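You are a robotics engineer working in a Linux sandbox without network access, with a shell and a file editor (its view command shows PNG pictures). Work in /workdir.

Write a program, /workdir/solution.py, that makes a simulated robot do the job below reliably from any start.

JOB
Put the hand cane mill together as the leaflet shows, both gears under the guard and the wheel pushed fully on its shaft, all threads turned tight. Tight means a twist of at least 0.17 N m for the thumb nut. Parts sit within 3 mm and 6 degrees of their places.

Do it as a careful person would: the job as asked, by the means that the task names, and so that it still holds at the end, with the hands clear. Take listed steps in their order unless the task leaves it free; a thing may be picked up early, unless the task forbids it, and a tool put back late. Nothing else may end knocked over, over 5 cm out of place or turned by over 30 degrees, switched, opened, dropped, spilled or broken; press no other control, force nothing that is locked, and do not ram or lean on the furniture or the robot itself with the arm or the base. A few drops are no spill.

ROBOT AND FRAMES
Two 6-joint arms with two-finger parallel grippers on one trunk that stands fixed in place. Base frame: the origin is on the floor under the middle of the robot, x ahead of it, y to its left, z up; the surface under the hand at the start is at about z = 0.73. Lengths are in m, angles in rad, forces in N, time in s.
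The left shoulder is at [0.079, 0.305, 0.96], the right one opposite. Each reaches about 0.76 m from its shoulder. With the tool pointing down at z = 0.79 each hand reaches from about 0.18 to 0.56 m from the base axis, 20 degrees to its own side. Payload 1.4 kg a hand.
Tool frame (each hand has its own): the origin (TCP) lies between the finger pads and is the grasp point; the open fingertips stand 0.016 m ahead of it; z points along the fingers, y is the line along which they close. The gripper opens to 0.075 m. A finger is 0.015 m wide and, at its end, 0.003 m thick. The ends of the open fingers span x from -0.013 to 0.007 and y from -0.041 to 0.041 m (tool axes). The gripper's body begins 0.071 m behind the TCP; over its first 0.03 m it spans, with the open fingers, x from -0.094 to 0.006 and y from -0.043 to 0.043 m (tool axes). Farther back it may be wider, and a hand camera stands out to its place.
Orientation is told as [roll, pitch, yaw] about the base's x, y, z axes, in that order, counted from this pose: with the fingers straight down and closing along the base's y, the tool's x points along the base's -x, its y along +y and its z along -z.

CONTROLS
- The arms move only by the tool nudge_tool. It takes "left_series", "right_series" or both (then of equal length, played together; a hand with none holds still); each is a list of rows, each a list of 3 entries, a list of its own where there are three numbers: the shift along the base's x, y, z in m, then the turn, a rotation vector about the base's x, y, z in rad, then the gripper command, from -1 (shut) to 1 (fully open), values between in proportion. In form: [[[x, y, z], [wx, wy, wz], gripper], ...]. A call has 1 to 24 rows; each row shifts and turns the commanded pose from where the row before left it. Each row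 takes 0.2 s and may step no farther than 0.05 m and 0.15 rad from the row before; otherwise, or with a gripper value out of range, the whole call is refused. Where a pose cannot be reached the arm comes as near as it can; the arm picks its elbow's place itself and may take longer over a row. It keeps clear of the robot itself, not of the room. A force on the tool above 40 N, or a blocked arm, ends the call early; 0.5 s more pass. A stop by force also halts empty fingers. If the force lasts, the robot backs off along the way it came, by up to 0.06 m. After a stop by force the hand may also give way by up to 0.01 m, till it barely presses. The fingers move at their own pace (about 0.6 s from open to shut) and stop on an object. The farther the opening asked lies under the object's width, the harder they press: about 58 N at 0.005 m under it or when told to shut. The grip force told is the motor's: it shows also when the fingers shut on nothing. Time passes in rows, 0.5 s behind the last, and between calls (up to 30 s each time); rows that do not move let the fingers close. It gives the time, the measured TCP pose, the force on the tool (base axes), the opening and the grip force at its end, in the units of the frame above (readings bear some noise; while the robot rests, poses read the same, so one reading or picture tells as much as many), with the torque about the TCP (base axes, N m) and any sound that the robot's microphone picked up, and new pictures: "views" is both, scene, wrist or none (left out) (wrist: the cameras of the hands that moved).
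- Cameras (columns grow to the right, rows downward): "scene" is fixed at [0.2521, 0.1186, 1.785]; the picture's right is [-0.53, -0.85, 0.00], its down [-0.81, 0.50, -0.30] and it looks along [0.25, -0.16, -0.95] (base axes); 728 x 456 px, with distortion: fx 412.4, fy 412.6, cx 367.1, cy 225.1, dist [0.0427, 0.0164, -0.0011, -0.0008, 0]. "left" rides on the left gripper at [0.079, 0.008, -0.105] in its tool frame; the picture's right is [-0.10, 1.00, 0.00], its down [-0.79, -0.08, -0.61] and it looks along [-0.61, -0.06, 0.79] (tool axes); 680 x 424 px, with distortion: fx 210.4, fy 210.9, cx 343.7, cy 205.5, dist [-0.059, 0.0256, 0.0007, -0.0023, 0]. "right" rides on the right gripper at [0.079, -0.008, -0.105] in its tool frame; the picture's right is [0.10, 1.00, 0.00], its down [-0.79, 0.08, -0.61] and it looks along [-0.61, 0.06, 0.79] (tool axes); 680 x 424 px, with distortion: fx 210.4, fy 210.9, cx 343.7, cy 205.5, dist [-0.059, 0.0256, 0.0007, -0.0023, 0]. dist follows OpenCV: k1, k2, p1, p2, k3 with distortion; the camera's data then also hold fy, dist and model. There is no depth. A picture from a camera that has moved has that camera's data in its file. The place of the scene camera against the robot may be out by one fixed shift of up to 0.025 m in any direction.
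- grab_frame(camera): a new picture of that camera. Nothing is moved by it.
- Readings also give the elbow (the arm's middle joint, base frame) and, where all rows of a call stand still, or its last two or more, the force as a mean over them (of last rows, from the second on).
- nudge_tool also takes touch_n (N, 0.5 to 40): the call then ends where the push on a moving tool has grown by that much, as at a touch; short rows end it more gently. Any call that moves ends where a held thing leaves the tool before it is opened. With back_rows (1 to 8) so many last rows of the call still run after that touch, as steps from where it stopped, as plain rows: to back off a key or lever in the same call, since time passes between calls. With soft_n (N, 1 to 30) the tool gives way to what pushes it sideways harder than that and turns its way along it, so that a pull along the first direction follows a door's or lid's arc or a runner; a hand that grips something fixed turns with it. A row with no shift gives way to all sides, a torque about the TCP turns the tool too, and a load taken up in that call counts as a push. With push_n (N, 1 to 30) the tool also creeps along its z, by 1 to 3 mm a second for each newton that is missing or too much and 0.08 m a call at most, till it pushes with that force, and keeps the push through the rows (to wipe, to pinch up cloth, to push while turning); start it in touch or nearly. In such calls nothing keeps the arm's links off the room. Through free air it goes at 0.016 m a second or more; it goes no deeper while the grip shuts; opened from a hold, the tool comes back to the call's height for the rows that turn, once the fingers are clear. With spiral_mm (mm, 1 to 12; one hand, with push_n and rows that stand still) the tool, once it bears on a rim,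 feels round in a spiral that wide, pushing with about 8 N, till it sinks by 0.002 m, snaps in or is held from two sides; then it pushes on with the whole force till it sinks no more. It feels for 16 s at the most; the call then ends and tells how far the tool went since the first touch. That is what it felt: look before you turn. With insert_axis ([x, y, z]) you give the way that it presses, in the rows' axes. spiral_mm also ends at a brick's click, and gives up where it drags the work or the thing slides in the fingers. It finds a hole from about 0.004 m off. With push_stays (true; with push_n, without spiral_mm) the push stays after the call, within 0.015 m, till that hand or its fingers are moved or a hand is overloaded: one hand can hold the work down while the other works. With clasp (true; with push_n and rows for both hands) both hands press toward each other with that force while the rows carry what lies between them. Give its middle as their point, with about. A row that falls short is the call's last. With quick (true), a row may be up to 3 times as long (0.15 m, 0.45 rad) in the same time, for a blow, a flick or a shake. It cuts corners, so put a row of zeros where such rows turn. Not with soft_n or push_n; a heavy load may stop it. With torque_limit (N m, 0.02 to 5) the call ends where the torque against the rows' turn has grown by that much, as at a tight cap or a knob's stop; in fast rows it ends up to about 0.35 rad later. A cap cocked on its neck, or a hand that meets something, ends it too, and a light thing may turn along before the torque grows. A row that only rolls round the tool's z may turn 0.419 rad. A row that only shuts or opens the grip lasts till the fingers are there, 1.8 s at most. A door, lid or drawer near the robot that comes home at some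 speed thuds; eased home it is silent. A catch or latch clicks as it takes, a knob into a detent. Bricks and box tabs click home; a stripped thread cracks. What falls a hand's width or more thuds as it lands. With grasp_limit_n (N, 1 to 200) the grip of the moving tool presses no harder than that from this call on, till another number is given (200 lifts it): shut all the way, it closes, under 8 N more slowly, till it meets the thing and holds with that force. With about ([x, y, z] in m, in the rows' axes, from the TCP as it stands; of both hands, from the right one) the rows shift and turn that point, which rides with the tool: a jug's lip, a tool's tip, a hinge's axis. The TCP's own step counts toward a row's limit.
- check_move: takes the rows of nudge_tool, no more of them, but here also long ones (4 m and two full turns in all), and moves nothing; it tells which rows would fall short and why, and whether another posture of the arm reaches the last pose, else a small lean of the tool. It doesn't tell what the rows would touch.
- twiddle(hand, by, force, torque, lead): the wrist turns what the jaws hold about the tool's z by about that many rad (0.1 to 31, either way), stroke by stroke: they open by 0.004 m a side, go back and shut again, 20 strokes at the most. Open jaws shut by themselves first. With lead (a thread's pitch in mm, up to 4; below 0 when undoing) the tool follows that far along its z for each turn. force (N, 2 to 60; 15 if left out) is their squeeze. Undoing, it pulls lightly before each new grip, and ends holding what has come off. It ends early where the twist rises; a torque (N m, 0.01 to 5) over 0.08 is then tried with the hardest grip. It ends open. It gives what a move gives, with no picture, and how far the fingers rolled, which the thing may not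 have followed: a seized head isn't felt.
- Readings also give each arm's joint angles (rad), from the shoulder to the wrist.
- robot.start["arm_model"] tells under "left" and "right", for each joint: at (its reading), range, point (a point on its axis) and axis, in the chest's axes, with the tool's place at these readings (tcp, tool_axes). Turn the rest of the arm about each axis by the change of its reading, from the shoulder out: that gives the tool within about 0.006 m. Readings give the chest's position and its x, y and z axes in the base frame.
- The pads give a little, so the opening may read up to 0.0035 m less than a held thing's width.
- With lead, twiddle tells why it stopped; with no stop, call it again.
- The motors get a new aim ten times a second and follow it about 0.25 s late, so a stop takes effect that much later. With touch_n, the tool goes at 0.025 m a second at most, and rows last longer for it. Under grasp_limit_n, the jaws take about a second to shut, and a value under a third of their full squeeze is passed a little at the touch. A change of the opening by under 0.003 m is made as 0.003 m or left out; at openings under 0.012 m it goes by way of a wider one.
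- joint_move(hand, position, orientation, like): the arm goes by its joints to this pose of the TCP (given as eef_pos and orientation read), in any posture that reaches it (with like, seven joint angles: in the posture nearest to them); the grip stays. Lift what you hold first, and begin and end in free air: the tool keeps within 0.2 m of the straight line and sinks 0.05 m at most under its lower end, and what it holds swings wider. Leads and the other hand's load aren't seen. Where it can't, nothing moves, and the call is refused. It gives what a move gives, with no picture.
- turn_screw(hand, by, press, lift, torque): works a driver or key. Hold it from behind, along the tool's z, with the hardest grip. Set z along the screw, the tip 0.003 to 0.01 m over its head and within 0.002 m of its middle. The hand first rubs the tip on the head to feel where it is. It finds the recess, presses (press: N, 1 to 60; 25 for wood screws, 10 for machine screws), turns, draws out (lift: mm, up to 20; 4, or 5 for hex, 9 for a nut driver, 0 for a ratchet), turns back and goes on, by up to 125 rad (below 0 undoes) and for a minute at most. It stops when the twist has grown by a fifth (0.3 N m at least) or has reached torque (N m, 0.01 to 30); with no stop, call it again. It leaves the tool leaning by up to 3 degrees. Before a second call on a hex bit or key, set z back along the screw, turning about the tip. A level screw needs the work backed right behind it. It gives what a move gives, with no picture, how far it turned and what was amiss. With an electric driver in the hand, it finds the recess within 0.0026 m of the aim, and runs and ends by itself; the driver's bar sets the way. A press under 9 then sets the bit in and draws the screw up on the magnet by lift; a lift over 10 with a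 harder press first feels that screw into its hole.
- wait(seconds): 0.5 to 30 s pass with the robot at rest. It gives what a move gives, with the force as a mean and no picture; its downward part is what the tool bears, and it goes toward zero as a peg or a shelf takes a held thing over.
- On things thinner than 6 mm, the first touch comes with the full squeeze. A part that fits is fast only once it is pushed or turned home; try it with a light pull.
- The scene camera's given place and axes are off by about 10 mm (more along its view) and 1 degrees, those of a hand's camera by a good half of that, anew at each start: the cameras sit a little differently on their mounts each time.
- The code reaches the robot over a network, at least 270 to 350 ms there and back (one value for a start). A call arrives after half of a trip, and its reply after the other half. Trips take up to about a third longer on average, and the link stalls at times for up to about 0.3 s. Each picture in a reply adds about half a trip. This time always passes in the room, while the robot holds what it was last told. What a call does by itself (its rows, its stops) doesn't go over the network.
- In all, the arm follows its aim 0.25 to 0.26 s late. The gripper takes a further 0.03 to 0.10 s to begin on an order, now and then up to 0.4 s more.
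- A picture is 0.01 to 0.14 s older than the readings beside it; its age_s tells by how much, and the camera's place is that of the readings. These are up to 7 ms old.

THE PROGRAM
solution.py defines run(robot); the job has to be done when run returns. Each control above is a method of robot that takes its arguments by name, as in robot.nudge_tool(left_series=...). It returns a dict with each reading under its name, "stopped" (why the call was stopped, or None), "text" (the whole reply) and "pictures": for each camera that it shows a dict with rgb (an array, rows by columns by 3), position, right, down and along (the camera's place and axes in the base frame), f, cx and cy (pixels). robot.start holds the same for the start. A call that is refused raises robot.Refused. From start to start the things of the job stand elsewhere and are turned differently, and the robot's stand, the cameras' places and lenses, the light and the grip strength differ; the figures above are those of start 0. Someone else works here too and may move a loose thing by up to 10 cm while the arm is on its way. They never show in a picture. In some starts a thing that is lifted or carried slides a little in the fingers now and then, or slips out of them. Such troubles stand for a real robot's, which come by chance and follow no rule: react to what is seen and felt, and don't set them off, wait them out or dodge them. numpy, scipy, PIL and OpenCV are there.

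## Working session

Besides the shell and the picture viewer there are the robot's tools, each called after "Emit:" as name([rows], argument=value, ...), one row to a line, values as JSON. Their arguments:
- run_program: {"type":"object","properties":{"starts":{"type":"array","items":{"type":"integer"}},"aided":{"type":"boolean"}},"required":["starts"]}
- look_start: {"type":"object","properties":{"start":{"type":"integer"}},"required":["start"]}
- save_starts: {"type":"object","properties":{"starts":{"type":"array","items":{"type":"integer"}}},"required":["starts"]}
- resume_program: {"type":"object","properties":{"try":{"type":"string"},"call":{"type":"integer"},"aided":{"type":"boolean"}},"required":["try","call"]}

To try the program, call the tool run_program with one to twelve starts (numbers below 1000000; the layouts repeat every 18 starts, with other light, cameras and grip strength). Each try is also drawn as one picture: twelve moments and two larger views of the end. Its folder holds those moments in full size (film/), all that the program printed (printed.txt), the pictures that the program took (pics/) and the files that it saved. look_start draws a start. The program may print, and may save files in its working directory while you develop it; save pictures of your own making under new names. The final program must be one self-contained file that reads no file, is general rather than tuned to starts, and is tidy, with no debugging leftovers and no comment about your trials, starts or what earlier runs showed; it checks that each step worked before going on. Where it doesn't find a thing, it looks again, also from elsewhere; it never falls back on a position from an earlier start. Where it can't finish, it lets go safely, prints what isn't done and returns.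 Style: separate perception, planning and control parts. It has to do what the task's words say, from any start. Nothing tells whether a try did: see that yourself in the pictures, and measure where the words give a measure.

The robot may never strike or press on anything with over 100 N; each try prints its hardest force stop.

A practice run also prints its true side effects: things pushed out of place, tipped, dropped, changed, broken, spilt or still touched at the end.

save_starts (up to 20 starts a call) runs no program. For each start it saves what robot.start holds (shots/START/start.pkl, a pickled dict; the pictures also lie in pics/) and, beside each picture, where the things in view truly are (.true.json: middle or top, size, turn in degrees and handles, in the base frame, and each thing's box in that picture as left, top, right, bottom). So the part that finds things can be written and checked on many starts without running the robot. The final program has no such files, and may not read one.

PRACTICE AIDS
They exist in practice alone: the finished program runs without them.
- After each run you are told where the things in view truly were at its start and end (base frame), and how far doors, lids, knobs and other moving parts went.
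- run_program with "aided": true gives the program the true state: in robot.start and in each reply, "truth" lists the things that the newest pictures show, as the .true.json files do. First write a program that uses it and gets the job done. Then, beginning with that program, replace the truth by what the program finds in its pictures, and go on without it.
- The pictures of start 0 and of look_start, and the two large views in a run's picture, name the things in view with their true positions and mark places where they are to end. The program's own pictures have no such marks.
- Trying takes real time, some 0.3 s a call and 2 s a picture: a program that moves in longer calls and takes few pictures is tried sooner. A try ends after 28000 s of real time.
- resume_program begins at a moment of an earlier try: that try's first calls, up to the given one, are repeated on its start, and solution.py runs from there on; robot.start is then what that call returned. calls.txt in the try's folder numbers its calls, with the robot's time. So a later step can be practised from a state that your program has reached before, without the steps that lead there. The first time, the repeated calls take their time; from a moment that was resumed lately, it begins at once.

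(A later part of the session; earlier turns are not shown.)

```bash
cd /workdir && cat src/g_planner.py
```

```text
# ======================================================================================
# Planning: free space
# ======================================================================================
ATTITUDES = np.array([turns(Z, azimuth * DEG) @ turns(Y, -tilt * DEG) @ TOOL_DOWN @ turns(Z, roll * DEG)
                      for tilt in range(0, 70, 11) for azimuth in range(0, 360, 20 if tilt else 360)
                      for roll in range(0, 360, 30 if tilt else 10)])


def hand_points(openings, fine):
    """Points on the hand, in the tool's frame, for each opening."""
    half = np.asarray(openings, float)[..., None, None] / 2 * Y
    rigid = np.vstack([PALM.skin(8 if fine else 18), CAMERA_STALK.skin(12 if fine else 22)])
    fingers = [shape.skin(5 if fine else 11) + side * half for shape, side in zip(FINGER_HULLS, (1, -1))]
    return np.concatenate(fingers + [np.broadcast_to(rigid, half.shape[:-2] + rigid.shape)], axis=-2)


class Space:
    """The solids that the robot keeps clear of, over the table and short of what stands behind the trays."""

    def __init__(self, solids, back=np.inf, floor=TABLE):
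        self.solids, self.back, self.floor = list(solids), back, floor
        corners = [apply(T, shape.vertices) for shape, T in self.solids]
        self.boxes = [np.float32([v.min(0) - FAR_ENOUGH, v.max(0) + FAR_ENOUGH]) for v in corners]

    def plus(self, solids):
        return Space(self.solids + list(solids), self.back, self.floor)

    def gap(self, points):
        """The least clearance of each set of points; points has the shape (sets, points, 3)."""
        gap = np.full(len(points), FAR_ENOUGH)
        if not len(points):
            return gap
        axes = np.ascontiguousarray(np.moveaxis(points, -1, 0), np.float32)
        low, high = axes.min(2).T, axes.max(2).T
        gap = np.minimum(gap, np.minimum(low[:, 2] - self.floor, self.back - high[:, 0]))
        for (shape, T), (a, b) in zip(self.solids, self.boxes):
            sets = np.flatnonzero((low < b).all(1) & (high > a).all(1) & (gap > -2 * MM))
            x, y, z = axes[:, sets]
            i, j = np.nonzero((x > a[0]) & (x < b[0]) & (y > a[1]) & (y < b[1]) & (z > a[2]) & (z < b[2]))
            if len(i):
                np.minimum.at(gap, sets[i], shape.distance(apply(inv(T), points[sets[i], j])))
        return gap

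    def hand_gap(self, tools, openings, fine=True):
        openings = np.broadcast_to(openings, len(tools))
        return np.concatenate([np.zeros(0)] + [
            self.gap(apply(tools[i:i + 200], hand_points(openings[i:i + 200], fine))) for i in range(0, len(tools), 200)])

    def arm_gap(self, chain, q):
        links = chain.links(q)
        return self.gap(np.concatenate([apply(links[k], ARM_LINKS[k].skin(28)) for k in (1, 2)], axis=1))

    def whole_gap(self, chain, q, opening):
        return min(self.hand_gap(chain.tool(q[None]), opening, False)[0], self.arm_gap(chain, q[None])[0])


def free_space(world, tool=None, skip=()):
    """The space among the things that no hand holds; for a given tool, also around the other arm and its load."""
    solids = [(body.kind.shape, body.pose) for body in world.known()
              if body not in skip and not (body.held and tool in (None, body.parent))]
    solids += [solid for other in world.tools.values() if tool not in (None, other) for solid in other.solids()]
    return Space(solids + [(TRUNK, SAME), (MAST, SAME)], world.back_edge() + 0.035)


def beside_parked(space, arms):
    """For each arm, the space that is left to it while the other is parked."""
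    return [space.plus(solid for other in arms if other is not arm for solid in other.tool.solids(other.tool.home))
            for arm in arms]


class Ground:
    """The bare table top between the trays' outer edges, as a map of distances from what stands on it."""
    CELL = 2 * MM
    CORNER = np.array([0.1, -0.9])

    def __init__(self, space, trays):
        edges = np.vstack([apply(tray.pose, tray.kind.shape.vertices) for tray in trays])[:, 1]
        (x0, y0), (x1, y1) = self._cells(np.array([[NEAR_EDGE, edges.min() + 0.02], [space.back, edges.max() - 0.02]]))
        bare = np.zeros((900, 450), np.uint8)
        bare[y0:y1, x0:x1] = 1
        for shape, T in space.solids:
            corners = apply(T, shape.vertices)
            if corners[:, 2].min() < TABLE + 0.04:
                cv2.fillConvexPoly(bare, cv2.convexHull(self._cells(corners)), 0)
        self.distances = self.CELL * (cv2.distanceTransform(bare, cv2.DIST_L2, 5)
                                      - cv2.distanceTransform(1 - bare, cv2.DIST_L2, 5))

    def _cells(self, points):
        return np.clip(np.round((points[..., :2] - self.CORNER) / self.CELL), 0, [449, 899]).astype(np.int32)

    def room(self, points):
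        cells = self._cells(points)
        return self.distances[cells[..., 1], cells[..., 0]]

    def spots(self, radius, count):
        """Well spread places with room for a thing of that radius and for the fingers."""
        grid = ground((NEAR_EDGE, 0.62), (-0.5, 0.51), 0.01)
        grid = grid[self.room(grid) > radius + 0.016]
        spots, apart = [], np.full(len(grid), 0.11)
        while len(spots) < count and apart.max(initial=0) > 0.02:
            spots.append(grid[np.argmax(apart - 0.15 * norm((grid - (0.34, 0, TABLE)) * (2, 0.6, 0)))])
            apart = np.minimum(apart, norm(grid - spots[-1]))
        return spots


def line(T, shift, spacing=0.016):
    """Poses along a straight way that starts shift away from T and ends at T."""
    return shifted(T, np.linspace(1, 0, int(np.ceil(norm(shift) / spacing)) + 1)[:, None] * shift)


def polyline(T, shifts):
    """Poses along a way that leads through the shifts from T and ends at T."""
    corners = np.vstack([shifts, np.zeros(3)])
    return np.concatenate([line(shifted(T, b), a - b)[:-1] for a, b in zip(corners, corners[1:])] + [T[None]])


def posture_line(q0, q1, spacing=0.035):
    return q0 + np.linspace(0, 1, int(abs(q1 - q0).max() / spacing) + 2)[:, None] * (q1 - q0)


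def find_path(chain, space, start, goal, opening, load, margin=16 * MM):
    """Postures from start to goal that keep the arm and its load (points in the tool's frame) clear, or None."""
    points = np.vstack([hand_points(opening, False), load])

    def gaps(q):
        return np.minimum(space.gap(apply(chain.tool(q), points)), space.arm_gap(chain, q))

    ends = np.array([start, goal])
    allowance = gaps(ends) - 2.5 * MM
    marks = apply(chain.tool(ends), [(0, 0, 0), (0, 0, -0.12)])

    def free(a, b):
        q = posture_line(a, b)
        away = norm(apply(chain.tool(q), [(0, 0, 0), (0, 0, -0.12)])[:, None] - marks).min(2)
        need = np.minimum((allowance + 0.25 * np.maximum(away - 6 * MM, 0)).min(1), margin)
        return all((gaps(q[k::3]) >= need[k::3]).all() for k in (1, 2, 0))

    if free(start, goal):
        return [start, goal]
    raise_arm = np.array([0, -1.0, 0.35, 0.65, 0, 0])
    trees = [[[start]], [[goal]]]
    for attempt in range(400):
        side = attempt % 2
        level = min(attempt / 40, 1.0)
        branch = trees[side][0 if attempt < 30 else RANDOM.integers(len(trees[side]))]
        via = (branch[-1] + (ends[1 - side] - branch[-1]) * RANDOM.choice([0, 0.15, 0.3, 0.5])
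               + raise_arm * RANDOM.uniform(0.06, 0.25 + 0.5 * level)
               + RANDOM.standard_normal(6) * RANDOM.uniform(0, 0.4) * level ** 2)
        via = np.clip(via, chain.low + 5 * DEG, chain.high - 5 * DEG)
        if chain.reach(via) < chain.LEAST_REACH or not free(branch[-1], via):
            continue
        trees[side].append(branch + [via])
        for other in sorted(trees[1 - side], key=lambda b: len(b) + norm(b[-1] - via))[:4]:
            if free(via, other[-1]):
                path = branch + [via] + other[::-1]
                return path[::-1] if side else path
    return None


def way_out(chain, space, T, openings, back=Z):
    """The opening, and the straight shift between T and the free air, with which the empty hand is clearest."""
    options = []
    steps = np.arange(0, 0.15, 0.008)
    for direction in (back, -T[:3, 2], unit(back - T[:3, 2]), Z):
        tools = shifted(T, steps[:, None] * direction)
        within = np.cumprod(chain.room(chain.solve(tools)).min(1) > 3 * DEG).sum()
        for opening in openings if within > 3 else ():
            gaps = space.hand_gap(tools[:within], opening)
            gaps[0] = space.hand_gap(tools[[0] * 4], np.linspace(openings[-1], opening, 4)).min()
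            end = 3 + np.argmax(np.minimum(gaps[3:], 13 * MM) - 0.02 * abs(steps[3:within] - 0.04))
            least = np.minimum(gaps[:end + 1], 6 * MM)
            options.append((least.min() + 0.3 * least.mean() + 0.2 * min(gaps[end], 13 * MM) - 0.004 * steps[end]
                            - 1e-5 * len(options), opening, steps[end] * direction))
    return max(options, key=lambda option: option[0])[1:] if options else (openings[-1], np.zeros(3))


def lifting_way(space, shape, T, leads):
    """The way, ending at T, along which a thing best comes free: straight up, or through the shifts in leads."""
    def merit_of(way):
        gaps = space.gap(apply(way, shape.skin(6)))
        return min(gaps[0], 8 * MM) + 3 * min(gaps[:-1].min() + 2 * MM, 0) - 1e-5 * len(way)

    return max([line(T, height * Z) for height in (0.04, 0.07, 0.1, 0.13)] + [polyline(T, leads)] * bool(len(leads)), key=merit_of)


def viewpoints(arms, space, point, standoff, used=()):
    """Yields arms with free tool poses, best first, whose cameras have a clear and new view of the point."""
    R, far = np.tile(ATTITUDES, (4, 1, 1)), np.repeat([1, 1.4, 1.9, 2.6], len(ATTITUDES))
    tools = pose(point - R[:, :, 2] * (standoff * far)[:, None], R)
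    eyes = apply(tools, [EYE])[:, 0]
    rays = unit(point - eyes)
    worth = 1.5 * np.log(far) + ramp(-rays[:, 2], 0.8, 0.4) + sum(2 * ramp(rays @ ray, 0.75, 1) for ray in used)
    postures = [arm.chain.solve(tools) for arm in arms]
    costs = np.array([worth + arm.chain.strain(q) + 0.15 * np.nan_to_num(norm(q - arm.tool.q))
                      for arm, q in zip(arms, postures)])
    order = np.argsort(costs, axis=None)[:np.isfinite(costs).sum()]
    for batch in np.array_split(order, len(order) // 100 + 1):
        batch = batch[space.hand_gap(tools[batch % len(tools)], FULL_OPENING, False) > 20 * MM]
        for a, k in zip(*np.unravel_index(batch, costs.shape)):
            solids = [(shape, shifted(T, -eyes[k])) for shape, T in space.solids]
            if (space.arm_gap(arms[a].chain, postures[a][k:k + 1])[0] > 20 * MM
                    and first_hits(solids, rays[k:k + 1])[0][0] > norm(point - eyes[k]) - 0.03):
                yield arms[a], tools[k]


# ======================================================================================
# Planning: grasps and regrasps
# ======================================================================================
SITE_X, SITE_YAW = 0.345, -41 * DEG


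class Grasps:
    """All the ways in which the hand can hold one kind of thing: tool poses in its frame, with widths and costs.

    They are sorted into families: grasps that are the same but for a symmetry of the thing.
    """
    known = {}

    @classmethod
    def of(cls, kind):
        if kind not in cls.known:
            cls.known[kind] = cls(kind)
        return cls.known[kind]

    def __init__(self, kind):
        around = turns(Y, np.arange(0, 360, 6) * DEG)
        around = np.concatenate([around, HALF_TURNS['z'] @ around])
        R = np.concatenate([aligning(Y, grip.axis) @ around for grip in kind.grips])
        centres, _, widths, costs = (np.repeat(np.array(v), len(around), axis=0) for v in zip(*kind.grips))
        poses = pose(centres - R @ PAD, R)
        keep = np.flatnonzero(Space([(kind.shape, SAME)], floor=-np.inf).hand_gap(poses, ajar(widths), False) > 0.8 * MM)
        family = self._families(kind, poses[keep])
        keep = keep[np.argsort(family)]
        self.family = np.unique(np.sort(family), return_inverse=True)[1]
        self.starts = np.flatnonzero(np.diff(self.family, prepend=-1))
        self.poses, self.widths = poses[keep], widths[keep]
        pad = np.array(list(itertools.product(np.linspace(-7, 6, 6), [0], np.linspace(-10, 12, 9)))) * MM
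        depth = np.maximum(self.widths / 2 - 1.2 * MM, 0)[:, None, None] * Y
        touch = np.min([kind.shape.contains(apply(self.poses, pad + side * depth).reshape(-1, 3))
                        .reshape(len(keep), -1).mean(1) for side in (1, -1)], axis=0)
        lever = norm(np.cross(centres[keep] - kind.shape.middle, R[keep, :, 1]))
        self.costs = costs[keep] + ramp(touch, 0.6, 0.0) ** 2 + min(kind.mass, 0.5) * lever / 0.012

    @staticmethod
    def _families(kind, poses):
        def features(T):
            return (T[:, :3] * [1, 1, 1, 30]).reshape(len(T), -1)

        tree, family = cKDTree(features(poses)), np.arange(len(poses))
        for twin in kind.twins:
            distance, index = tree.query(features(twin @ poses), distance_upper_bound=0.02)
            family = np.where(np.isfinite(distance), np.minimum(family, index), family)
        return family

    def by_family(self, costs):
        return np.minimum.reduceat(costs, self.starts, axis=-1)


def ajar(width):
    """The least opening with which the fingers pass a thing of that width."""
    return np.clip(width + 7 * MM, 12.5 * MM, FULL_OPENING)


def clearance_cost(gap):
    return np.where(gap > 0.8 * MM, 3 * ramp(gap, 7 * MM, 0) ** 2 + 0.3 * ramp(gap, 15 * MM, 0), np.inf)


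def posture_costs(chain, way, grasps):
    """Strain of the arm on a way of a thing with each grasp; inf where it cannot follow."""
    cost = np.full(len(grasps), np.inf)
    downward = -grasps[:, :3, 2] @ way[-1, 2, :3]
    left = np.flatnonzero(downward > -0.15)
    q = chain.solve(way[-1] @ grasps[left])
    strain = chain.strain(q)
    left, q, strain = (v[np.isfinite(strain)] for v in (left, q, strain))
    far = chain.solve(way[0] @ grasps[left])
    cost[left] = np.where(abs(far - q).max(-1) < 1.2, np.maximum(strain, chain.strain(far)), np.inf)
    return cost + 0.3 * ramp(downward, 0.9, 0.0)


def way_gaps(chain, space, kind, way, grasps, widths):
    """The hand's clearance along a way of a thing, if it can also get out where the way ends (past the thing, if given)."""
    openings, ends = ajar(widths), way[-1] @ grasps
    gap = space.hand_gap(ends, openings, fine=False)
    for k, T in enumerate(way[::-1]):
        left = np.flatnonzero(gap > 0)
        tools = T @ grasps[left]
        gap[left] = np.minimum(gap[left], space.hand_gap(tools, openings[left]))
        if k in (0, len(way) - 1):
            gap[left] = np.minimum(gap[left], space.arm_gap(chain, chain.solve(tools)) - 6 * MM)
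    space, shut_in = space.plus([(kind.shape, way[-1])] if kind else []), gap > 0
    for directions in (np.tile(way_back(way), (len(ends), 1)), -ends[:, :3, 2]):
        left = np.flatnonzero(shut_in)
< truncated lines 296-349 >
...h grasp there for each arm. Collisions are checked on demand."""

    def __init__(self, arms, space, kind, goals, added=0.0):
        self.arms, self.kind, self.goals, self.grasps = arms, kind, goals, Grasps.of(kind)
        self.spaces = beside_parked(space, arms)
        poses, levels = self.grasps.poses, {}
        self.costs = np.full((len(arms), len(goals), len(poses)), np.inf, np.float32)
        for j, goal in enumerate(goals):
            T = goal.way[-1]
            key = tuple(T[2].round(5))
            if key not in levels:
                levels[key] = Space([]).hand_gap(T @ poses, self.grasps.widths, False) > 0.8 * MM
            usable = levels[key] & (-poses[:, :3, 2] @ (way_back(goal.way) @ T[:3, :3]) >= np.cos(goal.lean))
            for a, arm in enumerate(arms):
                self.costs[a, j, usable] = posture_costs(arm.chain, goal.way, poses[usable]) + goal.cost
            if goal.rest is not None:
                usable = np.isfinite(self.costs[:, j]).any(0)
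                self.costs[:, j, usable] += 2 * blindness(space, kind.shape, goal.mouth, poses[usable]) ** 2
        self.costs += self.grasps.costs / 2 + added
        self.checked = np.zeros(self.costs.shape, bool)
        self.best = self.grasps.by_family(self.costs)

    def member(self, a, j, family):
        members = np.flatnonzero(self.grasps.family == family)
        return members[self.costs[a, j, members].argmin()]

    def confirm(self, a, j, family, elsewhere):
        """Whether the family's best grasp is known to be free. If not, checks a batch of the most promising."""
        if self.checked[a, j, self.member(a, j, family)]:
            return True
        total = np.where(self.checked[a, j], np.inf, self.costs[a, j] + elsewhere[self.grasps.family])
        batch = np.argsort(total)[:min(16 + self.checked[a, j].sum(), np.isfinite(total).sum())]
        self.costs[a, j, batch] += clearance_cost(way_gaps(self.arms[a].chain, self.spaces[a], self.kind, self.goals[j].way,
                                                           self.grasps.poses[batch], self.grasps.widths[batch]))
        self.checked[a, j, batch] = True
        self.best[a, j] = self.grasps.by_family(self.costs[a, j])
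        return False


class Router:
    """Finds how to bring a thing from where it lies to a goal, by way of regrasps on the table if need be."""
    LEG_COST = 3.0

    def __init__(self, arms, space, kind, lift, goals, spots, shunned=0.0):
        self.arms, self.space, self.kind, self.spots = arms, space, kind, spots
        self.first = Stops(arms, space, kind, [Goal(lift)], shunned)
        self.last = Stops(arms, space, kind, goals)

    def first_leg(self):
        """The first leg of the cheapest route, or None."""
        cost, hops = self._search(self._direct)
        if cost > 2 * self.LEG_COST and np.isfinite(self.first.best).any() and self.kind.beds and self.spots:
            self.between = Stops(self.arms, self.space, self.kind, table_goals(self.kind, self.spots))
            cost, hops = min((cost, hops), self._search(self._by_stopovers), key=lambda route: route[0])
        self.cost, self.hops = cost, hops
        if not hops:
            return None
        a, family, _, (stops, j) = hops[0]
        grasps, goal = stops.grasps, stops.goals[j]
        taken, left = self.first.member(a, 0, family), stops.member(a, j, family)
        twin = grasps.poses[left] @ inv(grasps.poses[taken])
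        goal = goal._replace(way=goal.way @ twin, rest=None if goal.rest is None else goal.rest @ twin)
        return Leg(self.arms[a], grasps.poses[taken], grasps.widths[taken], goal)

    def _direct(self):
        total = self.first.best + self.last.best
        a, j, family = np.unravel_index(total.argmin(), total.shape)
        return total[a, j, family], [(a, family, (self.first, 0), (self.last, j))]

    def _by_stopovers(self):
        table, finish = self.between.best, self.last.best.min(1)
        holding, trail, best = self.first.best[:, 0], [], (np.inf, [])
        for depth in (1, 2, 3):
            arrive = (holding[:, None] + table).transpose(1, 0, 2).reshape(table.shape[1], -1)
            regrasp = (arrive.min(1) + self.LEG_COST)[None, :, None] + table
            holding = regrasp.min(1)
            trail.append((arrive.argmin(1), regrasp.argmin(1)))
            total = holding + finish
            if total.min() < best[0]:
                a, family = np.unravel_index(total.argmin(), total.shape)
                target, hops = (self.last, self.last.best[a, :, family].argmin()), []
                for came_with, taken_from in trail[::-1]:
                    origin = (self.between, taken_from[a, family])
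                    hops.append((a, family, origin, target))
                    target, (a, family) = origin, np.unravel_index(came_with[origin[1]], total.shape)
                best = total.min(), [(a, family, (self.first, 0), target)] + hops[::-1]
            if best[0] < (depth + 2) * self.LEG_COST:
                break
        return best

    @staticmethod
    def _search(cheapest):
        """Checks the cheapest route for collisions, batch by batch, until it has passed all checks."""
        for _ in range(500):
            cost, hops = cheapest()
            if not np.isfinite(cost):
                break
            visits = [(a, family, here, there) for a, family, *ends in hops for here, there in (ends, ends[::-1])]
            visits.sort(key=lambda visit: len(visit[2][0].goals))
            if all(stops.confirm(a, j, family, other.best[a, k]) for a, family, (stops, j), (other, k) in visits):
                return cost, hops
        return np.inf, []


def slanted_leg(arms, space, kind, lift):
    """A way to take a thing that no square grasp reaches: closed on at a slant, it swivels or wedges in the fingers."""
    grasps, thing, skin = Grasps.of(kind), Space([(kind.shape, SAME)], floor=-np.inf), kind.shape.skin(3)
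    picks = RANDOM.integers(len(grasps.poses), size=40000)
    slants = RANDOM.uniform(-0.85, 0.85, (len(picks), 3)) * (1, 0.06, 1)
    poses = grasps.poses[picks] @ pose(PAD, Rotation.from_rotvec(slants).as_matrix()) @ pose(-PAD)
    legs = []
    for arm, room in zip(arms, beside_parked(space, arms)):
        costs = posture_costs(arm.chain, lift, poses) + 4 * norm(slants) ** 2 + grasps.costs[picks] / 2
        left = np.argsort(costs)[:min(np.isfinite(costs).sum(), 5000)]
        left = left[room.hand_gap(lift[-1] @ poses[left], ajar(grasps.widths[picks[left]]), False) > 2.5 * MM][:400]
        points = apply(inv(poses[left]), skin)
        between = (abs(points[..., 0]) < 11 * MM) & (abs(points[..., 2] - 3 * MM) < 13 * MM)
        widths = 2 * abs(points[..., 1] * between).max(1, initial=0)
        gaps = np.minimum(thing.hand_gap(poses[left], ajar(widths)) + MM,
                          way_gaps(arm.chain, room, kind, lift, poses[left], widths) - MM)
        legs += [(cost, Leg(arm, poses[k], width, None, True))
                 for cost, k, width in zip(costs[left] + clearance_cost(gaps), left, widths) if cost < np.inf and width < 0.066]
    return min(legs, key=lambda leg: leg[0])[1] if legs else None


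def work_site(floor, arms, frame):
    """A place near the robot's middle where the hands reach all seats of the frame, the farther thumb nut too."""
    sites = np.array([flat_pose(SITE_X, y, TABLE, SITE_YAW) for y in np.arange(-0.045, 0.2, 0.005)])
    studs = apply(sites, [seat.pose[:3, 3] for seat in LEAFLET if seat.kind is NUT])
    reach = np.min([norm((studs - arm.chain.mount[:3, 3])[..., :2]) for arm in arms], axis=0).max(1)
    room, y = np.minimum(floor.room(apply(sites, FRAME.shape.skin(10))).min(1), 0.012), sites[:, 1, 3]
    return sites[np.argmax(room - 0.3 * np.maximum(reach - 0.41, 0) - 0.04 * abs(y) - 0.01 * abs(y - frame[1, 3]))]


def frame_path(floor, start, goal):
    """Poses by which the frame can go over the bare table from start to goal, as short and as clear as can be."""
    outline = thinned(FRAME.shape.skin(8) * (1, 1, 0), 0.008)
    outline = outline[(abs(outline[:, :2]) > FRAME.shape.high[:2] - 4 * MM).any(1)]
    first = np.r_[start[:2, 3], heading(start)]
    last = np.r_[goal[:2, 3], first[2] + wrap(heading(goal) - first[2])]
    shares = np.linspace(0, 1, 14)[1:, None]
    vias, spread = np.array([first + (last - first) * k / 4 for k in (1, 2, 3)]), np.array([0.07, 0.06, 0.6])
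    for _ in range(12):
        tries = vias + RANDOM.standard_normal((200, 3, 3)) * spread * np.linspace(0, 1, 200)[:, None, None]
        corners = np.concatenate([np.tile(first, (200, 1, 1)), tries, np.tile(last, (200, 1, 1))], axis=1)
        ways = (corners[:, :-1, None] + np.diff(corners, axis=1)[:, :, None] * shares).reshape(200, -1, 3)
        poses = pose(np.dstack([ways[..., :2], np.full(ways.shape[:2], TABLE)]), turns(Z, ways[..., 2]))
        lengths = norm(np.diff(ways, axis=1, prepend=corners[:, :1]) * (1, 1, 0.1))
        crowding = np.maximum(0.022 - floor.room(apply(poses, outline)).min(-1), 0) / 0.02
        turning = abs(np.diff(ways[..., 2], prepend=first[2])) * ramp(abs(ways[..., 0] - 0.39), 0.03, 0.2)
        best = np.argmin((lengths * (1 + 12 * crowding ** 2 + 3 * lengths) + 0.15 * turning).sum(1))
        vias, spread = tries[best], 0.75 * spread
    return np.concatenate([start[None], poses[best]])


def carrying_legs(arms, space, path):
    """For each arm a grasp on a post, such that together they carry the frame as far along the path as they can."""
    grasps = Grasps.of(FRAME)
    usable = np.flatnonzero((grasps.poses[:, 2, 2] < -0.3)
                            & (Space([(FRAME.shape, SAME)], floor=-1).hand_gap(grasps.poses, grasps.widths + 0.014) > 4 * MM))
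    poses, widths = grasps.poses[usable], grasps.widths[usable] + 0.02
    strains = []
    for arm in arms:
        q = arm.chain.solve(path[:, None] @ poses)
        strain = np.maximum(arm.chain.strain(q), arm.chain.strain(arm.chain.solve(shifted(path[:, None] @ poses, 0.035 * Z))))
        strain[1:][~(abs(np.diff(q, axis=0)).max(-1) < 0.5)] = np.inf
        strains.append(np.maximum.accumulate(strain))
    counts = np.minimum((strains[0] < 1.3).sum(0)[:, None], (strains[1] < 1.3).sum(0))
    done = np.r_[0, np.cumsum([norm(step_between(A, B) * (1, 1, 0, 0, 0, 0.15)) for A, B in zip(path, path[1:])])]
    left, right = np.indices(counts.shape)
    middles = (poses[left, :2, 3] + poses[right, :2, 3]) / 2
    costs = (20 * norm(middles) + strains[0][counts - 1, left] + strains[1][counts - 1, right]
             + 2 * (poses[left, 2, 2] + poses[right, 2, 2]) + 0.15 * RANDOM.random(counts.shape))
    costs[abs(middles[..., 0]) > 0.02] = np.inf
    unfinished = np.r_[[np.inf] * 4, 30 * (done[-1] - done[3:-1]) + 2, 0]
    hopes, apart, best = costs + unfinished[counts], {}, (np.inf, None)
    for i, j in zip(*np.unravel_index(np.argsort(hopes, axis=None), hopes.shape)):
        if hopes[i, j] >= best[0] - 1:
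            break
        if i not in apart:
            hand = Space(hand_solids(poses[i], widths[i], FINGER_HULLS) + [(CAMERA_STALK, poses[i])], floor=-1)
            apart[i] = np.isfinite(hopes[i])
            apart[i][apart[i]] = hand.hand_gap(poses[apart[i]], widths[apart[i]], False) > 0.016
        count = _clear_together(arms, space, path[:counts[i, j]], poses[[i, j]], widths[[i, j]]) if apart[i][j] else 0
        if costs[i, j] + unfinished[count] < best[0]:
            best = costs[i, j] + unfinished[count], [Leg(arm, poses[g], grasps.widths[usable[g]], Goal(path[:count]))
                                                     for arm, g in zip(arms, (i, j))]
    return best[1]


def _clear_together(arms, space, way, grasps, openings):
    """For how many poses of the way the arms keep clear of the room and, truly and by their readings, of each other."""
    count = 0
    for k in np.linspace(0, len(way) - 1, len(way) // 6 + 2).astype(int):
        true = [arm.chain.solve(way[k] @ grasp) for arm, grasp in zip(arms, grasps)]
        read = [arm.tool.reading_for(q) for arm, q in zip(arms, true)]
        for postures, margin in ((read, 0.018), (true, 0.013)):
            for this, other in ((0, 1), (1, 0)):
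                room = Space(arms[other].tool.solids(postures[other], openings[other]))
                if room.whole_gap(arms[this].chain, postures[this], openings[this]) < margin:
                    return count
        if min(space.whole_gap(arm.chain, q, opening) for arm, q, opening in zip(arms, true, openings)) < 0.015:
            return count
        count = k + 1
    return count


def pushing_pose(arms, space, shape, target, point, direction, across, opening, distance):
    """The arm, and the pose of its hand, that ends a push at a point of a thing that has then come to target.

    The fingertips stand side by side along across.
    """
    ahead = np.c_[np.cross(across, direction), across, direction]
    tilted = turns(across, np.arange(-75, 76, 5) * DEG) @ ahead
    R = np.concatenate([tilted, tilted @ HALF_TURNS['z']])
    tools = pose(point - R @ FINGERTIP, R)
    costs = np.array([np.maximum(*(arm.chain.strain(arm.chain.solve(shifted(tools, -d * direction))) for d in (0, distance)))
                      + 0.1 * np.nan_to_num(norm(arm.chain.solve(tools) - arm.tool.q)) for arm in arms])
    costs += 2 * (1 - R[:, :, 2] @ unit(direction - Z))
    thing, backs = Space([(shape, target)], floor=-np.inf), np.arange(0, 14, 0.5) * MM
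    for a, k in zip(*np.unravel_index(np.argsort(costs, axis=None)[:np.isfinite(costs).sum()], costs.shape)):
        clear = thing.hand_gap(shifted(tools[k], -backs[:, None] * direction), opening) > 0
        T = shifted(tools[k], -backs[clear.argmax()] * direction)
        if clear.any() and space.hand_gap(line(T, -distance * direction, 0.008), opening).min() > 2 * MM:
            return arms[a], T
    return None, None


def reachable_goal(arm, space, kind, goals, grasp, width):
    """A good one of the goals for a thing that is already in the hand, or None."""
    costs = np.array([goal.cost + 0.2 * RANDOM.random() + posture_costs(arm.chain, goal.way, grasp[None])[0] for goal in goals])
    for j in np.argsort(costs)[:np.isfinite(costs).sum()]:
        goal = goals[j]
        if (-(goal.way[-1] @ grasp)[:3, 2] @ way_back(goal.way) > np.cos(min(goal.lean + 3 * DEG, np.pi))
                and way_gaps(arm.chain, space, kind, goal.way, grasp[None], np.array([width]))[0] > 0):
            return goal
    return None


def twisting_pose(arms, point):
    """The arm and the pose, pointing straight down with its pads at the point, that leave the wrist most room to roll."""
    tools = pose(point + PAD, turns(Z, np.arange(0, 360, 5) * DEG) @ TOOL_DOWN)
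    postures = [arm.chain.solve(tools) for arm in arms]
    costs = np.array([arm.chain.strain(q) + np.nan_to_num(abs(q[:, 5]) + 0.2 * norm(q - arm.tool.q))
                      for arm, q in zip(arms, postures)])
    a, k = np.unravel_index(costs.argmin(), costs.shape)
    return arms[a], tools[k]
```

```bash
cd /workdir && cat src/i_skills.py
```

```text
# ======================================================================================
# Control: looking
# ======================================================================================
class Looker:
    """Moves the hands' cameras about to learn where things are."""

    def __init__(self, robot):
        self.robot, self.world = robot, World(robot.start)
        self.arms = [Arm(robot, self.world, side) for side in SIDES]
        self.shot, self.album = None, []

    def use(self, arm):
        """Gets the other arm out of the way, unless it holds something. If need be, this one makes room first."""
        for other in self.arms:
            if other is not arm and not other.load:
                try:
                    other.park()
                except Trouble:
                    for each in sorted(self.arms, key=lambda each: each is other):
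                        if not each.load:
                            each.park()

    def look(self, name, shifts=None, data=None):
        """Takes in a picture, and marks as lost the loose things that it should show but does not."""
        data = data or self.robot.grab_frame(camera=name)['pictures'][name]
        world, picture = self.world, Picture(data)
        if name == 'scene':
            world.find_layout(name, picture)
        fits = world.look(name, picture, shifts)
        self.shot = Shot(name, picture, world.cameras[name].pose)
        self.album = self.album[-5:] + [(name, data, self.shot.camera)]
        if sum(map(credible, fits.values())) >= 2:
            for body, found in fits.items():
                if body.parent is not world.frame and not body.held and body not in world.trays:
                    body.lost = found.count >= (120 if body is world.frame else 30) and found.score < 0.25
        return fits

    def inspect(self, point, standoff, used=(), shifts=None, arms=None):
        """Looks at a point with a free hand's camera, from a direction unlike those used; gives the fits and the direction."""
        free = [arm for arm in self.arms if not arm.load]
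        space = free_space(self.world, free[0].tool if len(free) == 1 else None)
        for arm, T in itertools.islice(viewpoints(arms or free, space, point, standoff, used), 4):
            try:
                self.use(arm)
                if arm.grip < 0.9 and free_space(self.world).hand_gap(arm.tool.pose[None], FULL_OPENING)[0] > 5 * MM:
                    arm.open(FULL_OPENING)
                arm.travel(T)
            except Trouble:
                continue
            if arm.grip < 0.9:
                arm.open(FULL_OPENING)
            return self.look(arm.side, shifts), unit(point - apply(T, EYE))
        raise Trouble('no camera gets a view of the place')

    def survey(self):
        """Finds the frame, the trays and the parts, and with that how the arms and the cameras are off."""
        world = self.world
        for name in ('scene',) + SIDES:
            self.look(name, data=self.robot.start['pictures'][name])
        if any(body.lost for body in [world.frame] + world.trays):
            self.use(None)
            self.look('scene')
        if any(body.lost for body in world.trays):
            raise Trouble('the trays are not in sight')
        for arm, tray in zip(self.arms[::-1], world.trays[::-1]):
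            between = (tray.pose[:3, 3] + world.frame.pose[:3, 3]) / 2
            for point, standoff in ((tray.pose[:3, 3], 0.26), (tray.pose[:3, 3], 0.17), (between, 0.24)):
                self.inspect(point, standoff, arms=[arm])
        self._turn_frame_right()

    def _turn_frame_right(self):
        """The frame's two sides look much alike; keeps the way round that the last pictures bear out better."""
        world, frame = self.world, self.world.frame
        poses, scores = (frame.pose, frame.pose @ pose(R=HALF_TURNS['z'])), np.zeros(2)
        for name, data, camera in self.album:
            view = world.view(name, Picture(data))._replace(camera=camera)
            fits = [fit([view], [(FRAME.shape, SAME)], T, scatter(2, 0.5), [frame]) for T in poses]
            scores += [found.score * found.count ** 0.5 for found in fits]
        if scores[1] > scores[0]:
            frame.reset(None, poses[1], scatter((2, 2, 0.3), (0.05, 0.05, 0.7)))

    def locate_frame(self):
        frame, used = self.world.frame, []
        self.use(None)
        self.look('scene')
        for standoff in (0.26, 0.2, 0.2):
            if frame.lost:
                raise Trouble('the frame is not to be found')
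            used.append(self.inspect(middle_of(frame), standoff, used)[1])
        self.album = self.album[-4:]
        self._turn_frame_right()

    def _hunches(self, body):
        """Yields places where a lost part may be: by the last pictures, by the fixed camera, and then anywhere."""
        world, last = self.world, np.r_[middle_of(body)[:2], TABLE + 0.02]
        if self.shot.name in SIDES:
            fits = world.search(body, self.shot, last, 0.33)
            yield from (apply(found.pose, body.kind.shape.middle) for found in fits[:2] if credible(found))
        yield last
        self.use(None)
        self.look('scene')
        shot = self.shot
        for radius in (0.16, 0.8):
            yield from (apply(found.pose, body.kind.shape.middle) for found in world.search(body, shot, last, radius)[:3])
        yield from sorted(ground((0.27, 0.75), (-0.52, 0.6), 0.15) + 0.02 * Z, key=lambda point: norm(point - last))

    def locate(self, body):
        """Finds a lost part, and confirms it from close by."""
        world, kind, seen = self.world, body.kind, []
        sure = CREDIBLE + (0.11 if kind.paint in COLOURS else 0.14)
        for point in self._hunches(body):
            if any(norm(point - other) < 0.04 for other in seen):
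                continue
            seen.append(point)
            try:
                ray = self.inspect(point, min(0.06 + 1.6 * kind.shape.radius, 0.19))[1]
                for found in filter(credible, world.search(body, self.shot, point, 0.12)[:1]):
                    world.adopt(body, found)
                    self.inspect(middle_of(body), 0.06 + 0.6 * kind.shape.radius, [ray])
                    body.lost = True
                    for closer in world.search(body, self.shot, middle_of(body), 0.025)[:1]:
                        if closer.score > sure and closer.count >= 40:
                            return world.adopt(body, closer)
            except Trouble:
                body.lost = True
        raise Trouble(f'the {kind.name} is not to be found')

    def read_shaft(self):
        """Finds how the long roller's hexagon end is turned."""
        world, shaft, used, contrast = self.world, self.world.shaft, [], 0
        for _ in range(3):
            used.append(self.inspect(apply(shaft.pose, 85 * MM * X), 0.07, used)[1])
            contrast = contrast + crease_contrast(world.view(self.shot.name, self.shot.picture), shaft)
            if len(used) > 1 and contrast.max() > 4 * np.median(contrast):
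                break
        spin = pose(R=turns(X, wrap(contrast.argmax() * 2 * DEG, 60 * DEG)))
        shaft.reset(world.frame, shaft.local @ spin, scatter(0.3, (1, 0.1, 0.1)))

    def spot(self, arm, body):
        """Looks at a body that the hand is about to take, and makes sure that it still is where it was."""
        before = body.pose
        found = self.look(arm.side, {body: nudges(body)}).get(body, NO_FIT)
        if found.count >= 30 and not credible(found):
            body.lost = True
        if body.lost or apart(body.kind, before[None], body.pose)[0] > 8 * MM:
            raise Trouble(f'the {body.kind.name} is not where it was')

    def watch(self, arm):
        """Looks at the thing in the hand, which may have slid or slipped out."""
        body = arm.load
        if arm.emptied:
            raise Trouble(f'the {body.kind.name} has slipped out')
        if body.lost:
            return
        body.loosen(scatter(0.08, 0.1))
        found = self.look(arm.side, {body: slips(body)}).get(body, NO_FIT)
        if found.count >= 20 and not credible(found):
            wider = [scatter((s, 3, s), (6, a, 6), body.local[:3, :3]) for s in (6, 12) for a in (15, 35)]
            found = self.world.measure(arm.side, self.shot.picture, body, wider)
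        if found.count >= 20 and found.score < 0.3:
            body.lost = True
            raise Trouble(f'the {body.kind.name} is not in the hand as it was')


# ======================================================================================
# Control: picking, placing, pushing and turning
# ======================================================================================
class Worker(Looker):
    """The hands' skills. Each checks its result and raises Trouble if it has not worked."""

    def close_on(self, body, leg):
        """Brings the hand to a grasp, looking as it comes nearer, and closes the fingers."""
        arm = leg.arm
        openings = [min(ajar(leg.width) + more * MM, FULL_OPENING) for more in (14, 7, 0)]
        opening, out = way_out(arm.chain, free_space(self.world, arm.tool), body.pose @ leg.grasp, openings)
        arm.open(opening)
        arm.travel(shifted(body.pose @ leg.grasp, out))
        self.spot(arm, body)
        arm.settle(shifted(body.pose @ leg.grasp, out), unit(out), 2 * MM)
        outside = arm.tool.pose
        try:
            for share in (0.45, 0.0):
                arm.glide([shifted(body.pose @ leg.grasp, share * out + 2 * MM * unit(out))])
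                if norm(arm.lag()) > 5.5 * MM:
                    raise Trouble(f'the fingers met something on their way to the {body.kind.name}')
                arm.learn(0.5)
                self.spot(arm, body)
            arm.settle(body.pose @ leg.grasp, unit(out), 0.9 * MM, PAD, tries=3)
            arm.open(0)
            if arm.tool.opening < 0.8 * MM or abs(arm.tool.opening - leg.width + 0.7 * MM) > 3.2 * MM and not leg.slanted:
                arm.open(opening)
                raise Trouble(f'the fingers did not close well on the {body.kind.name}')
        except Trouble:
            arm.glide([outside])
            raise

    def withdraw(self, arm, back=Z):
        """Opens the fingers and draws the hand out into the free air."""
        T = arm.tool.pose
        openings = [min(ajar(arm.tool.opening) + more * MM, FULL_OPENING) for more in (7, 0)]
        opening, out = way_out(arm.chain, free_space(self.world, arm.tool), T, openings, back)
        arm.open(opening)
        if arm.miss(T) > 2 * MM:
            arm.learn(1.0)
            arm.glide([T])
        arm.glide([shifted(T, out)])

    def carry_frame(self, legs):
        """Carries the frame, which is too heavy for one hand, along the legs' way."""
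        frame, holding = self.world.frame, []
        self.use(None)
        try:
            for leg in legs:
                self.close_on(frame, leg)
                holding.append(leg.arm)
            grasps = [inv(frame.pose) @ arm.tool.pose for arm in self.arms]
            try:
                self._lift_along(grasps, legs[0].goal.way @ inv(legs[0].goal.way[0]) @ frame.pose)
            finally:
                self._lower(grasps)
        finally:
            for arm in holding:
                arm.tool.load, arm.trim, arm.grip = 0.0, np.zeros(6), grip_for(ajar(arm.tool.opening))
            if holding:
                play({arm: [arm.aim] for arm in holding})
            for arm in holding[::-1]:
                self.withdraw(arm)
                self.look(arm.side, {frame: nudges(frame)})

    def _lift_along(self, grasps, way):
        for arm in self.arms:
            arm.tool.load = FRAME.mass / 2
        for stretch in [way[:1]] * 3 + np.array_split(way[1:], 3):
            glide_together(self.arms, grasps, shifted(stretch, 0.012 * Z))
            for arm in self.arms:
                arm.learn(0.5)

    def _lower(self, grasps):
        def standing():
            T = blend(*[arm.tool.pose @ inv(grasp) for arm, grasp in zip(self.arms, grasps)], 0.5)
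            return flat_pose(*T[:2, 3], TABLE, heading(T))

        self.world.frame.reset(None, standing(), scatter((4, 4, 0.3), (0.05, 0.05, 2)))
        way = self.world.frame.pose[None]
        glide_together(self.arms, grasps, way, 0.004)
        for arm in self.arms:
            arm.tool.load, arm.trim = 0.0, np.zeros(6)
        glide_together(self.arms, grasps, way, 0.004)

    def pick(self, body, leg, lift):
        """Takes hold of a part and brings it out along lift, a way that ends where it lies."""
        arm, shifts, support = leg.arm, (lift[::-1] - lift[-1])[1:, :3, 3], body.parent
        self.use(arm)
        self.close_on(body, leg)
        self.world.grasp(body, arm.tool, leg.grasp)
        body.lost, arm.dropped, arm.held_width = leg.slanted, False, arm.tool.opening
        T = arm.tool.pose
        arm.glide([shifted(T, shifts[0])], pace=0.005)
        if norm(arm.lag()) > 11 * MM:
            self.let_go(arm, support)
            raise Trouble(f'the {body.kind.name} is stuck')
        arm.learn(0.7)
        arm.glide(shifted(T, shifts[1:]))
        self.watch(arm)

    def let_go(self, arm, parent=None, back=Z):
        self.world.release(arm.load, parent)
        arm.relax()
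        self.withdraw(arm, back)

    def get_free(self):
        """Lifts each hand that has run into something, and looks at what is there. A load that is caught is let go."""
        for arm in self.arms:
            if arm.blocked:
                arm.blocked = False
                if not arm.back_out(Z, 0.035) and arm.load:
                    arm.load.lost = True
                    self.let_go(arm)
                self.look(arm.side, {self.world.frame: nudges(self.world.frame)})

    def set_down(self, arm, way):
        """Stands the held thing on the table. If it is not known how it sits in the hand, feels for the table from higher up."""
        body = arm.load
        height = (body.kind.shape.radius if body.lost else 0) + 6 * MM
        arm.travel(shifted(way[0], (height - 6 * MM) * Z) @ inv(body.local))
        self.watch(arm)
        corners = apply(way[-1] @ inv(body.local), hand_points(arm.tool.opening, False))
        if corners[:, 2].min() < TABLE and not body.lost:
            raise Trouble(f'the {body.kind.name} has slid in the fingers')
        start = shifted(way[-1], height * Z) @ inv(body.local)
        arm.glide([start])
        arm.settle(start, Z, 1.2 * MM)
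        arm.advance(start, -Z, 2 * height + 2 * MM, 3.5 * MM, 2.2 * MM)
        self.let_go(arm)
        body.loosen(scatter(1.5, 2))
        if not credible(self.look(arm.side, {body: [scatter(3, 4)] + nudges(body)}).get(body, NO_FIT)):
            body.lost = True

    def insert(self, arm, seat, goal):
        """Puts the held part into its seat, or as near to it as the fingers fit, and lets go."""
        body, frame, lead = arm.load, self.world.frame, np.array(seat.lead) * MM

        def tool_at(offset):
            return frame.pose @ shifted(goal.rest, offset) @ inv(body.local)

        arm.travel(tool_at(lead[0]))
        self.watch(arm)
        if frame.lost:
            raise Trouble('the frame is not where it was')
        arm.settle(tool_at(lead[0]), Z, 1.2 * MM)
        trail, back = [arm.tool.pose], frame.pose[:3, :3] @ unit(lead[-1]) if seat.depth else Z
        try:
            for corner, onward in zip(lead, lead[1:]):
                self._thread(arm, tool_at, corner, onward)
                trail.append(arm.tool.pose)
            if seat.depth:
                self._enter(arm, seat, goal, tool_at)
            else:
                arm.settle(tool_at(lead[-1]), Z, 1.0 * MM, tries=2)
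                arm.glide([tool_at(goal.release)], pace=0.008)
            self.watch(arm)
        except Trouble:
            if arm.back_out(back, (trail[-1] - arm.tool.pose)[:3, 3] @ back):
                arm.glide(trail[::-1])
                raise
        self.let_go(arm, frame, back)
        drop = (goal.rest - body.local)[2, 3] * goal.release.any()
        body.reset(frame, shifted(body.local, drop * Z), scatter(0.6, 1))
        frame.loosen(scatter((0.3, 0.3, 0), (0, 0, 0.1)))

    def _thread(self, arm, tool_at, corner, onward):
        """Brings the held part from one corner of its way in to the next, trying beside the line if it catches."""
        ahead, length = self.world.frame.pose[:3, :3] @ unit(onward - corner), norm(onward - corner)
        for aside in np.array([0, 1.5, -1.5])[:, None] * MM * unit(np.cross(onward - corner, Z)):
            arm.settle(tool_at(corner + aside), -ahead, 0.8 * MM, tries=3)
            self.watch(arm)
            if arm.advance(tool_at(corner + aside), ahead, length, 10 * MM, 6 * MM) > length - 7 * MM:
                return
            arm.glide([tool_at(corner)], pace=0.008)
        raise Trouble(f'the {arm.load.kind.name} catches on its way in')

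    def _enter(self, arm, seat, goal, tool_at):
        """Gets the held part into the mouth of its seat and down it, trying beside the aim where it stands on the rim.

        After some misses, a jam or a slip, the other hand's camera helps from the side.
        """
        body, frame, out = arm.load, self.world.frame, unit(np.array(seat.lead[-1], float))
        back, across = frame.pose[:3, :3] @ out, aligning(Z, out)[:, :2]
        heights = body.kind.shape.vertices @ (out @ goal.rest[:3, :3])
        nose = body.kind.shape.vertices[heights < heights.min() + 0.1 * MM].mean(0)
        grid = np.array(list(itertools.product(np.arange(-3.4, 3.5, 0.2), repeat=2))) * MM
        hover, used, jams = (seat.depth + 2.5) * MM * out, [], 0
        for attempt in range(15):
            body.unsure |= attempt in (2, 7)
            if body.unsure or attempt == 0:
                chance = np.exp(-0.5 * (norm(grid) / ((0.8 + attempt / 15) * MM)) ** 2)
            aside = across @ grid[chance.argmax()]
            for _ in range(4 if attempt % 3 == 0 or body.unsure else 2):
                arm.settle(tool_at(hover + aside), back, 0.5 * MM, apply(body.local, nose))
                self.watch(arm)
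                if body.unsure:
                    self._glance(body, (nose + body.kind.shape.middle) / 2, used)
                if arm.miss(tool_at(hover + aside), apply(body.local, nose)) < 0.7 * MM:
                    break
            start = tool_at(hover + aside)
            if arm.advance(start, -back, 9 * MM, 4.5 * MM, 3.5 * MM) < 6 * MM:
                tried = (apply(inv(frame.pose) @ body.pose, nose) - apply(goal.rest, nose)) @ across
                chance *= 1 - 0.9 * np.exp(-0.5 * (norm(grid - tried) / (0.55 * MM)) ** 2)
            elif self._slide_home(arm, shifted(start, -9 * MM * back), back, (seat.depth - seat.proud - 6.5) * MM, goal.release):
                return
            else:
                body.unsure, jams = True, jams + 1
                if not arm.back_out(back, (start - arm.tool.pose)[:3, 3] @ back):
                    return
            arm.glide([shifted(start, 2 * MM * back)], pace=0.005)
            if jams > 2:
                break
        raise Trouble(f'the {body.kind.name} does not go into its seat')

    def _glance(self, body, point, used):
        """Adds a look with the free hand's camera, from a new side, to the holding hand's last look at its part."""
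        own, point = self.shot, apply(body.pose, point)
        try:
            used.append(self.inspect(point, 0.09, used[-2:] + [unit(point - own.camera[:3, 3])])[1])
            self.world.triangulate(body, [own, self.shot])
        except Trouble as trouble:
            print(f'No look from the side: {trouble}.')
        body.unsure = False
        self.use(None)

    @staticmethod
    def _slide_home(arm, start, back, depth, release):
        """Goes down a seat to where the part is let go, or else till it touches. Tells whether it got there."""
        distance, gone = depth - norm(release), 0.0
        if distance > 4 * MM:
            gone = arm.advance(start, -back, distance - 2 * MM, 7 * MM, 4 * MM)
        if gone > distance - 9 * MM:
            rest = max(distance - gone, 0) + (0.1 if release.any() else 7) * MM
            gone += arm.advance(shifted(start, -gone * back), -back, rest, 3.5 * MM, 2.5 * MM)
        return gone > distance - 4 * MM

    def push(self, body, distance, point, direction, across, opening):
        """Pushes a part in the frame along with the fingertips, watching it go. All is told in the frame's axes."""
        world, frame, R = self.world, self.world.frame, self.world.frame.pose[:3, :3]
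        target, run_up = shifted(body.local, distance * direction), distance + 6 * MM
        arm, T = pushing_pose(self.arms, free_space(world, skip=[body]), body.kind.shape, frame.pose @ target,
                              apply(frame.pose, point + distance * direction), R @ direction, R @ across, opening, run_up)
        if arm is None:
            raise Trouble(f'no hand can push the {body.kind.name}')
        self.use(arm)
        arm.open(opening)
        start = shifted(inv(frame.pose) @ T, -run_up * direction)
        out = way_out(arm.chain, free_space(world, arm.tool), frame.pose @ start, [opening])[1]
        arm.travel(shifted(frame.pose @ start, out))
        for share in (0.4, 0.0):
            self.look(arm.side)
            arm.glide([shifted(frame.pose @ start, share * out)])
        arm.settle(frame.pose @ start, unit(out), 0.7 * MM)
        start, gone = arm.tool.pose, 5 * MM
        for _ in range(14):
            left = (apply(target, body.kind.shape.middle) - apply(body.local, body.kind.shape.middle)) @ direction
            if left < 0.5 * MM or arm.lag() @ R @ direction > 6 * MM:
                break
            step = min(0.6 * left + 0.4 * MM, 10 * MM)
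            gone += step
            arm.glide([shifted(start, gone * R @ direction)], pace=0.005)
            body.reset(frame, shifted(body.local, step * direction), scatter(1.5, 1.5))
            self.look(arm.side, {body: [scatter(4, 4)]})
        arm.trim = np.zeros(6)
        T = shifted(arm.tool.pose, -5 * MM * R @ direction)
        arm.glide([T, shifted(T, way_out(arm.chain, free_space(world, arm.tool), T, [opening])[1])])

    def tighten(self, body, seat):
        """Screws a nut that stands on its stud down, setting the hand anew for each spell of turning.

        It is tight once the twist has twice risen to the torque with the nut down.
        """
        frame, stops = self.world.frame, 0

        def knob():
            return np.r_[seat.pose[:2, 3], body.local[2, 3] + 21 * MM]

        for _ in range(16):
            arm, T = twisting_pose(self.arms, apply(frame.pose, knob()))
            above = inv(frame.pose) @ shifted(T, 24 * MM * Z)
            self.use(arm)
            arm.open(0.038)
            arm.travel(frame.pose @ above)
            if not credible(self.look(arm.side, {body: [scatter((0.1, 0.1, 2), 0.1)]}).get(body, NO_FIT)):
                body.lost = True
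                raise Trouble('the thumb nut is not on its stud')
            height = body.local[2, 3] - seat.pose[2, 3]
            if height > 1.8 * MM:
                stops = 0
            elif stops >= 2:
                return
            T = frame.pose @ pose(knob() + PAD, above[:3, :3])
            arm.glide([T])
            arm.settle(T, Z, 0.8 * MM)
            reply = arm.call('twiddle', hand=arm.side, by=7.0, lead=THREAD_PITCH, torque=NUT_TORQUE)
            arm.restart()
            stops += 'twist' in (reply['stopped'] or '')
            height = max(height - abs(reply.get('fingers rolled', 0)) / (2 * np.pi) * THREAD_PITCH * MM, 0)
            body.reset(frame, shifted(seat.pose, height * Z), scatter((0.1, 0.1, 0.6), 0.1))
            arm.open(0.038)
            arm.glide([shifted(arm.tool.pose, 28 * MM * Z)])
        raise Trouble('the thumb nut does not turn tight')
```

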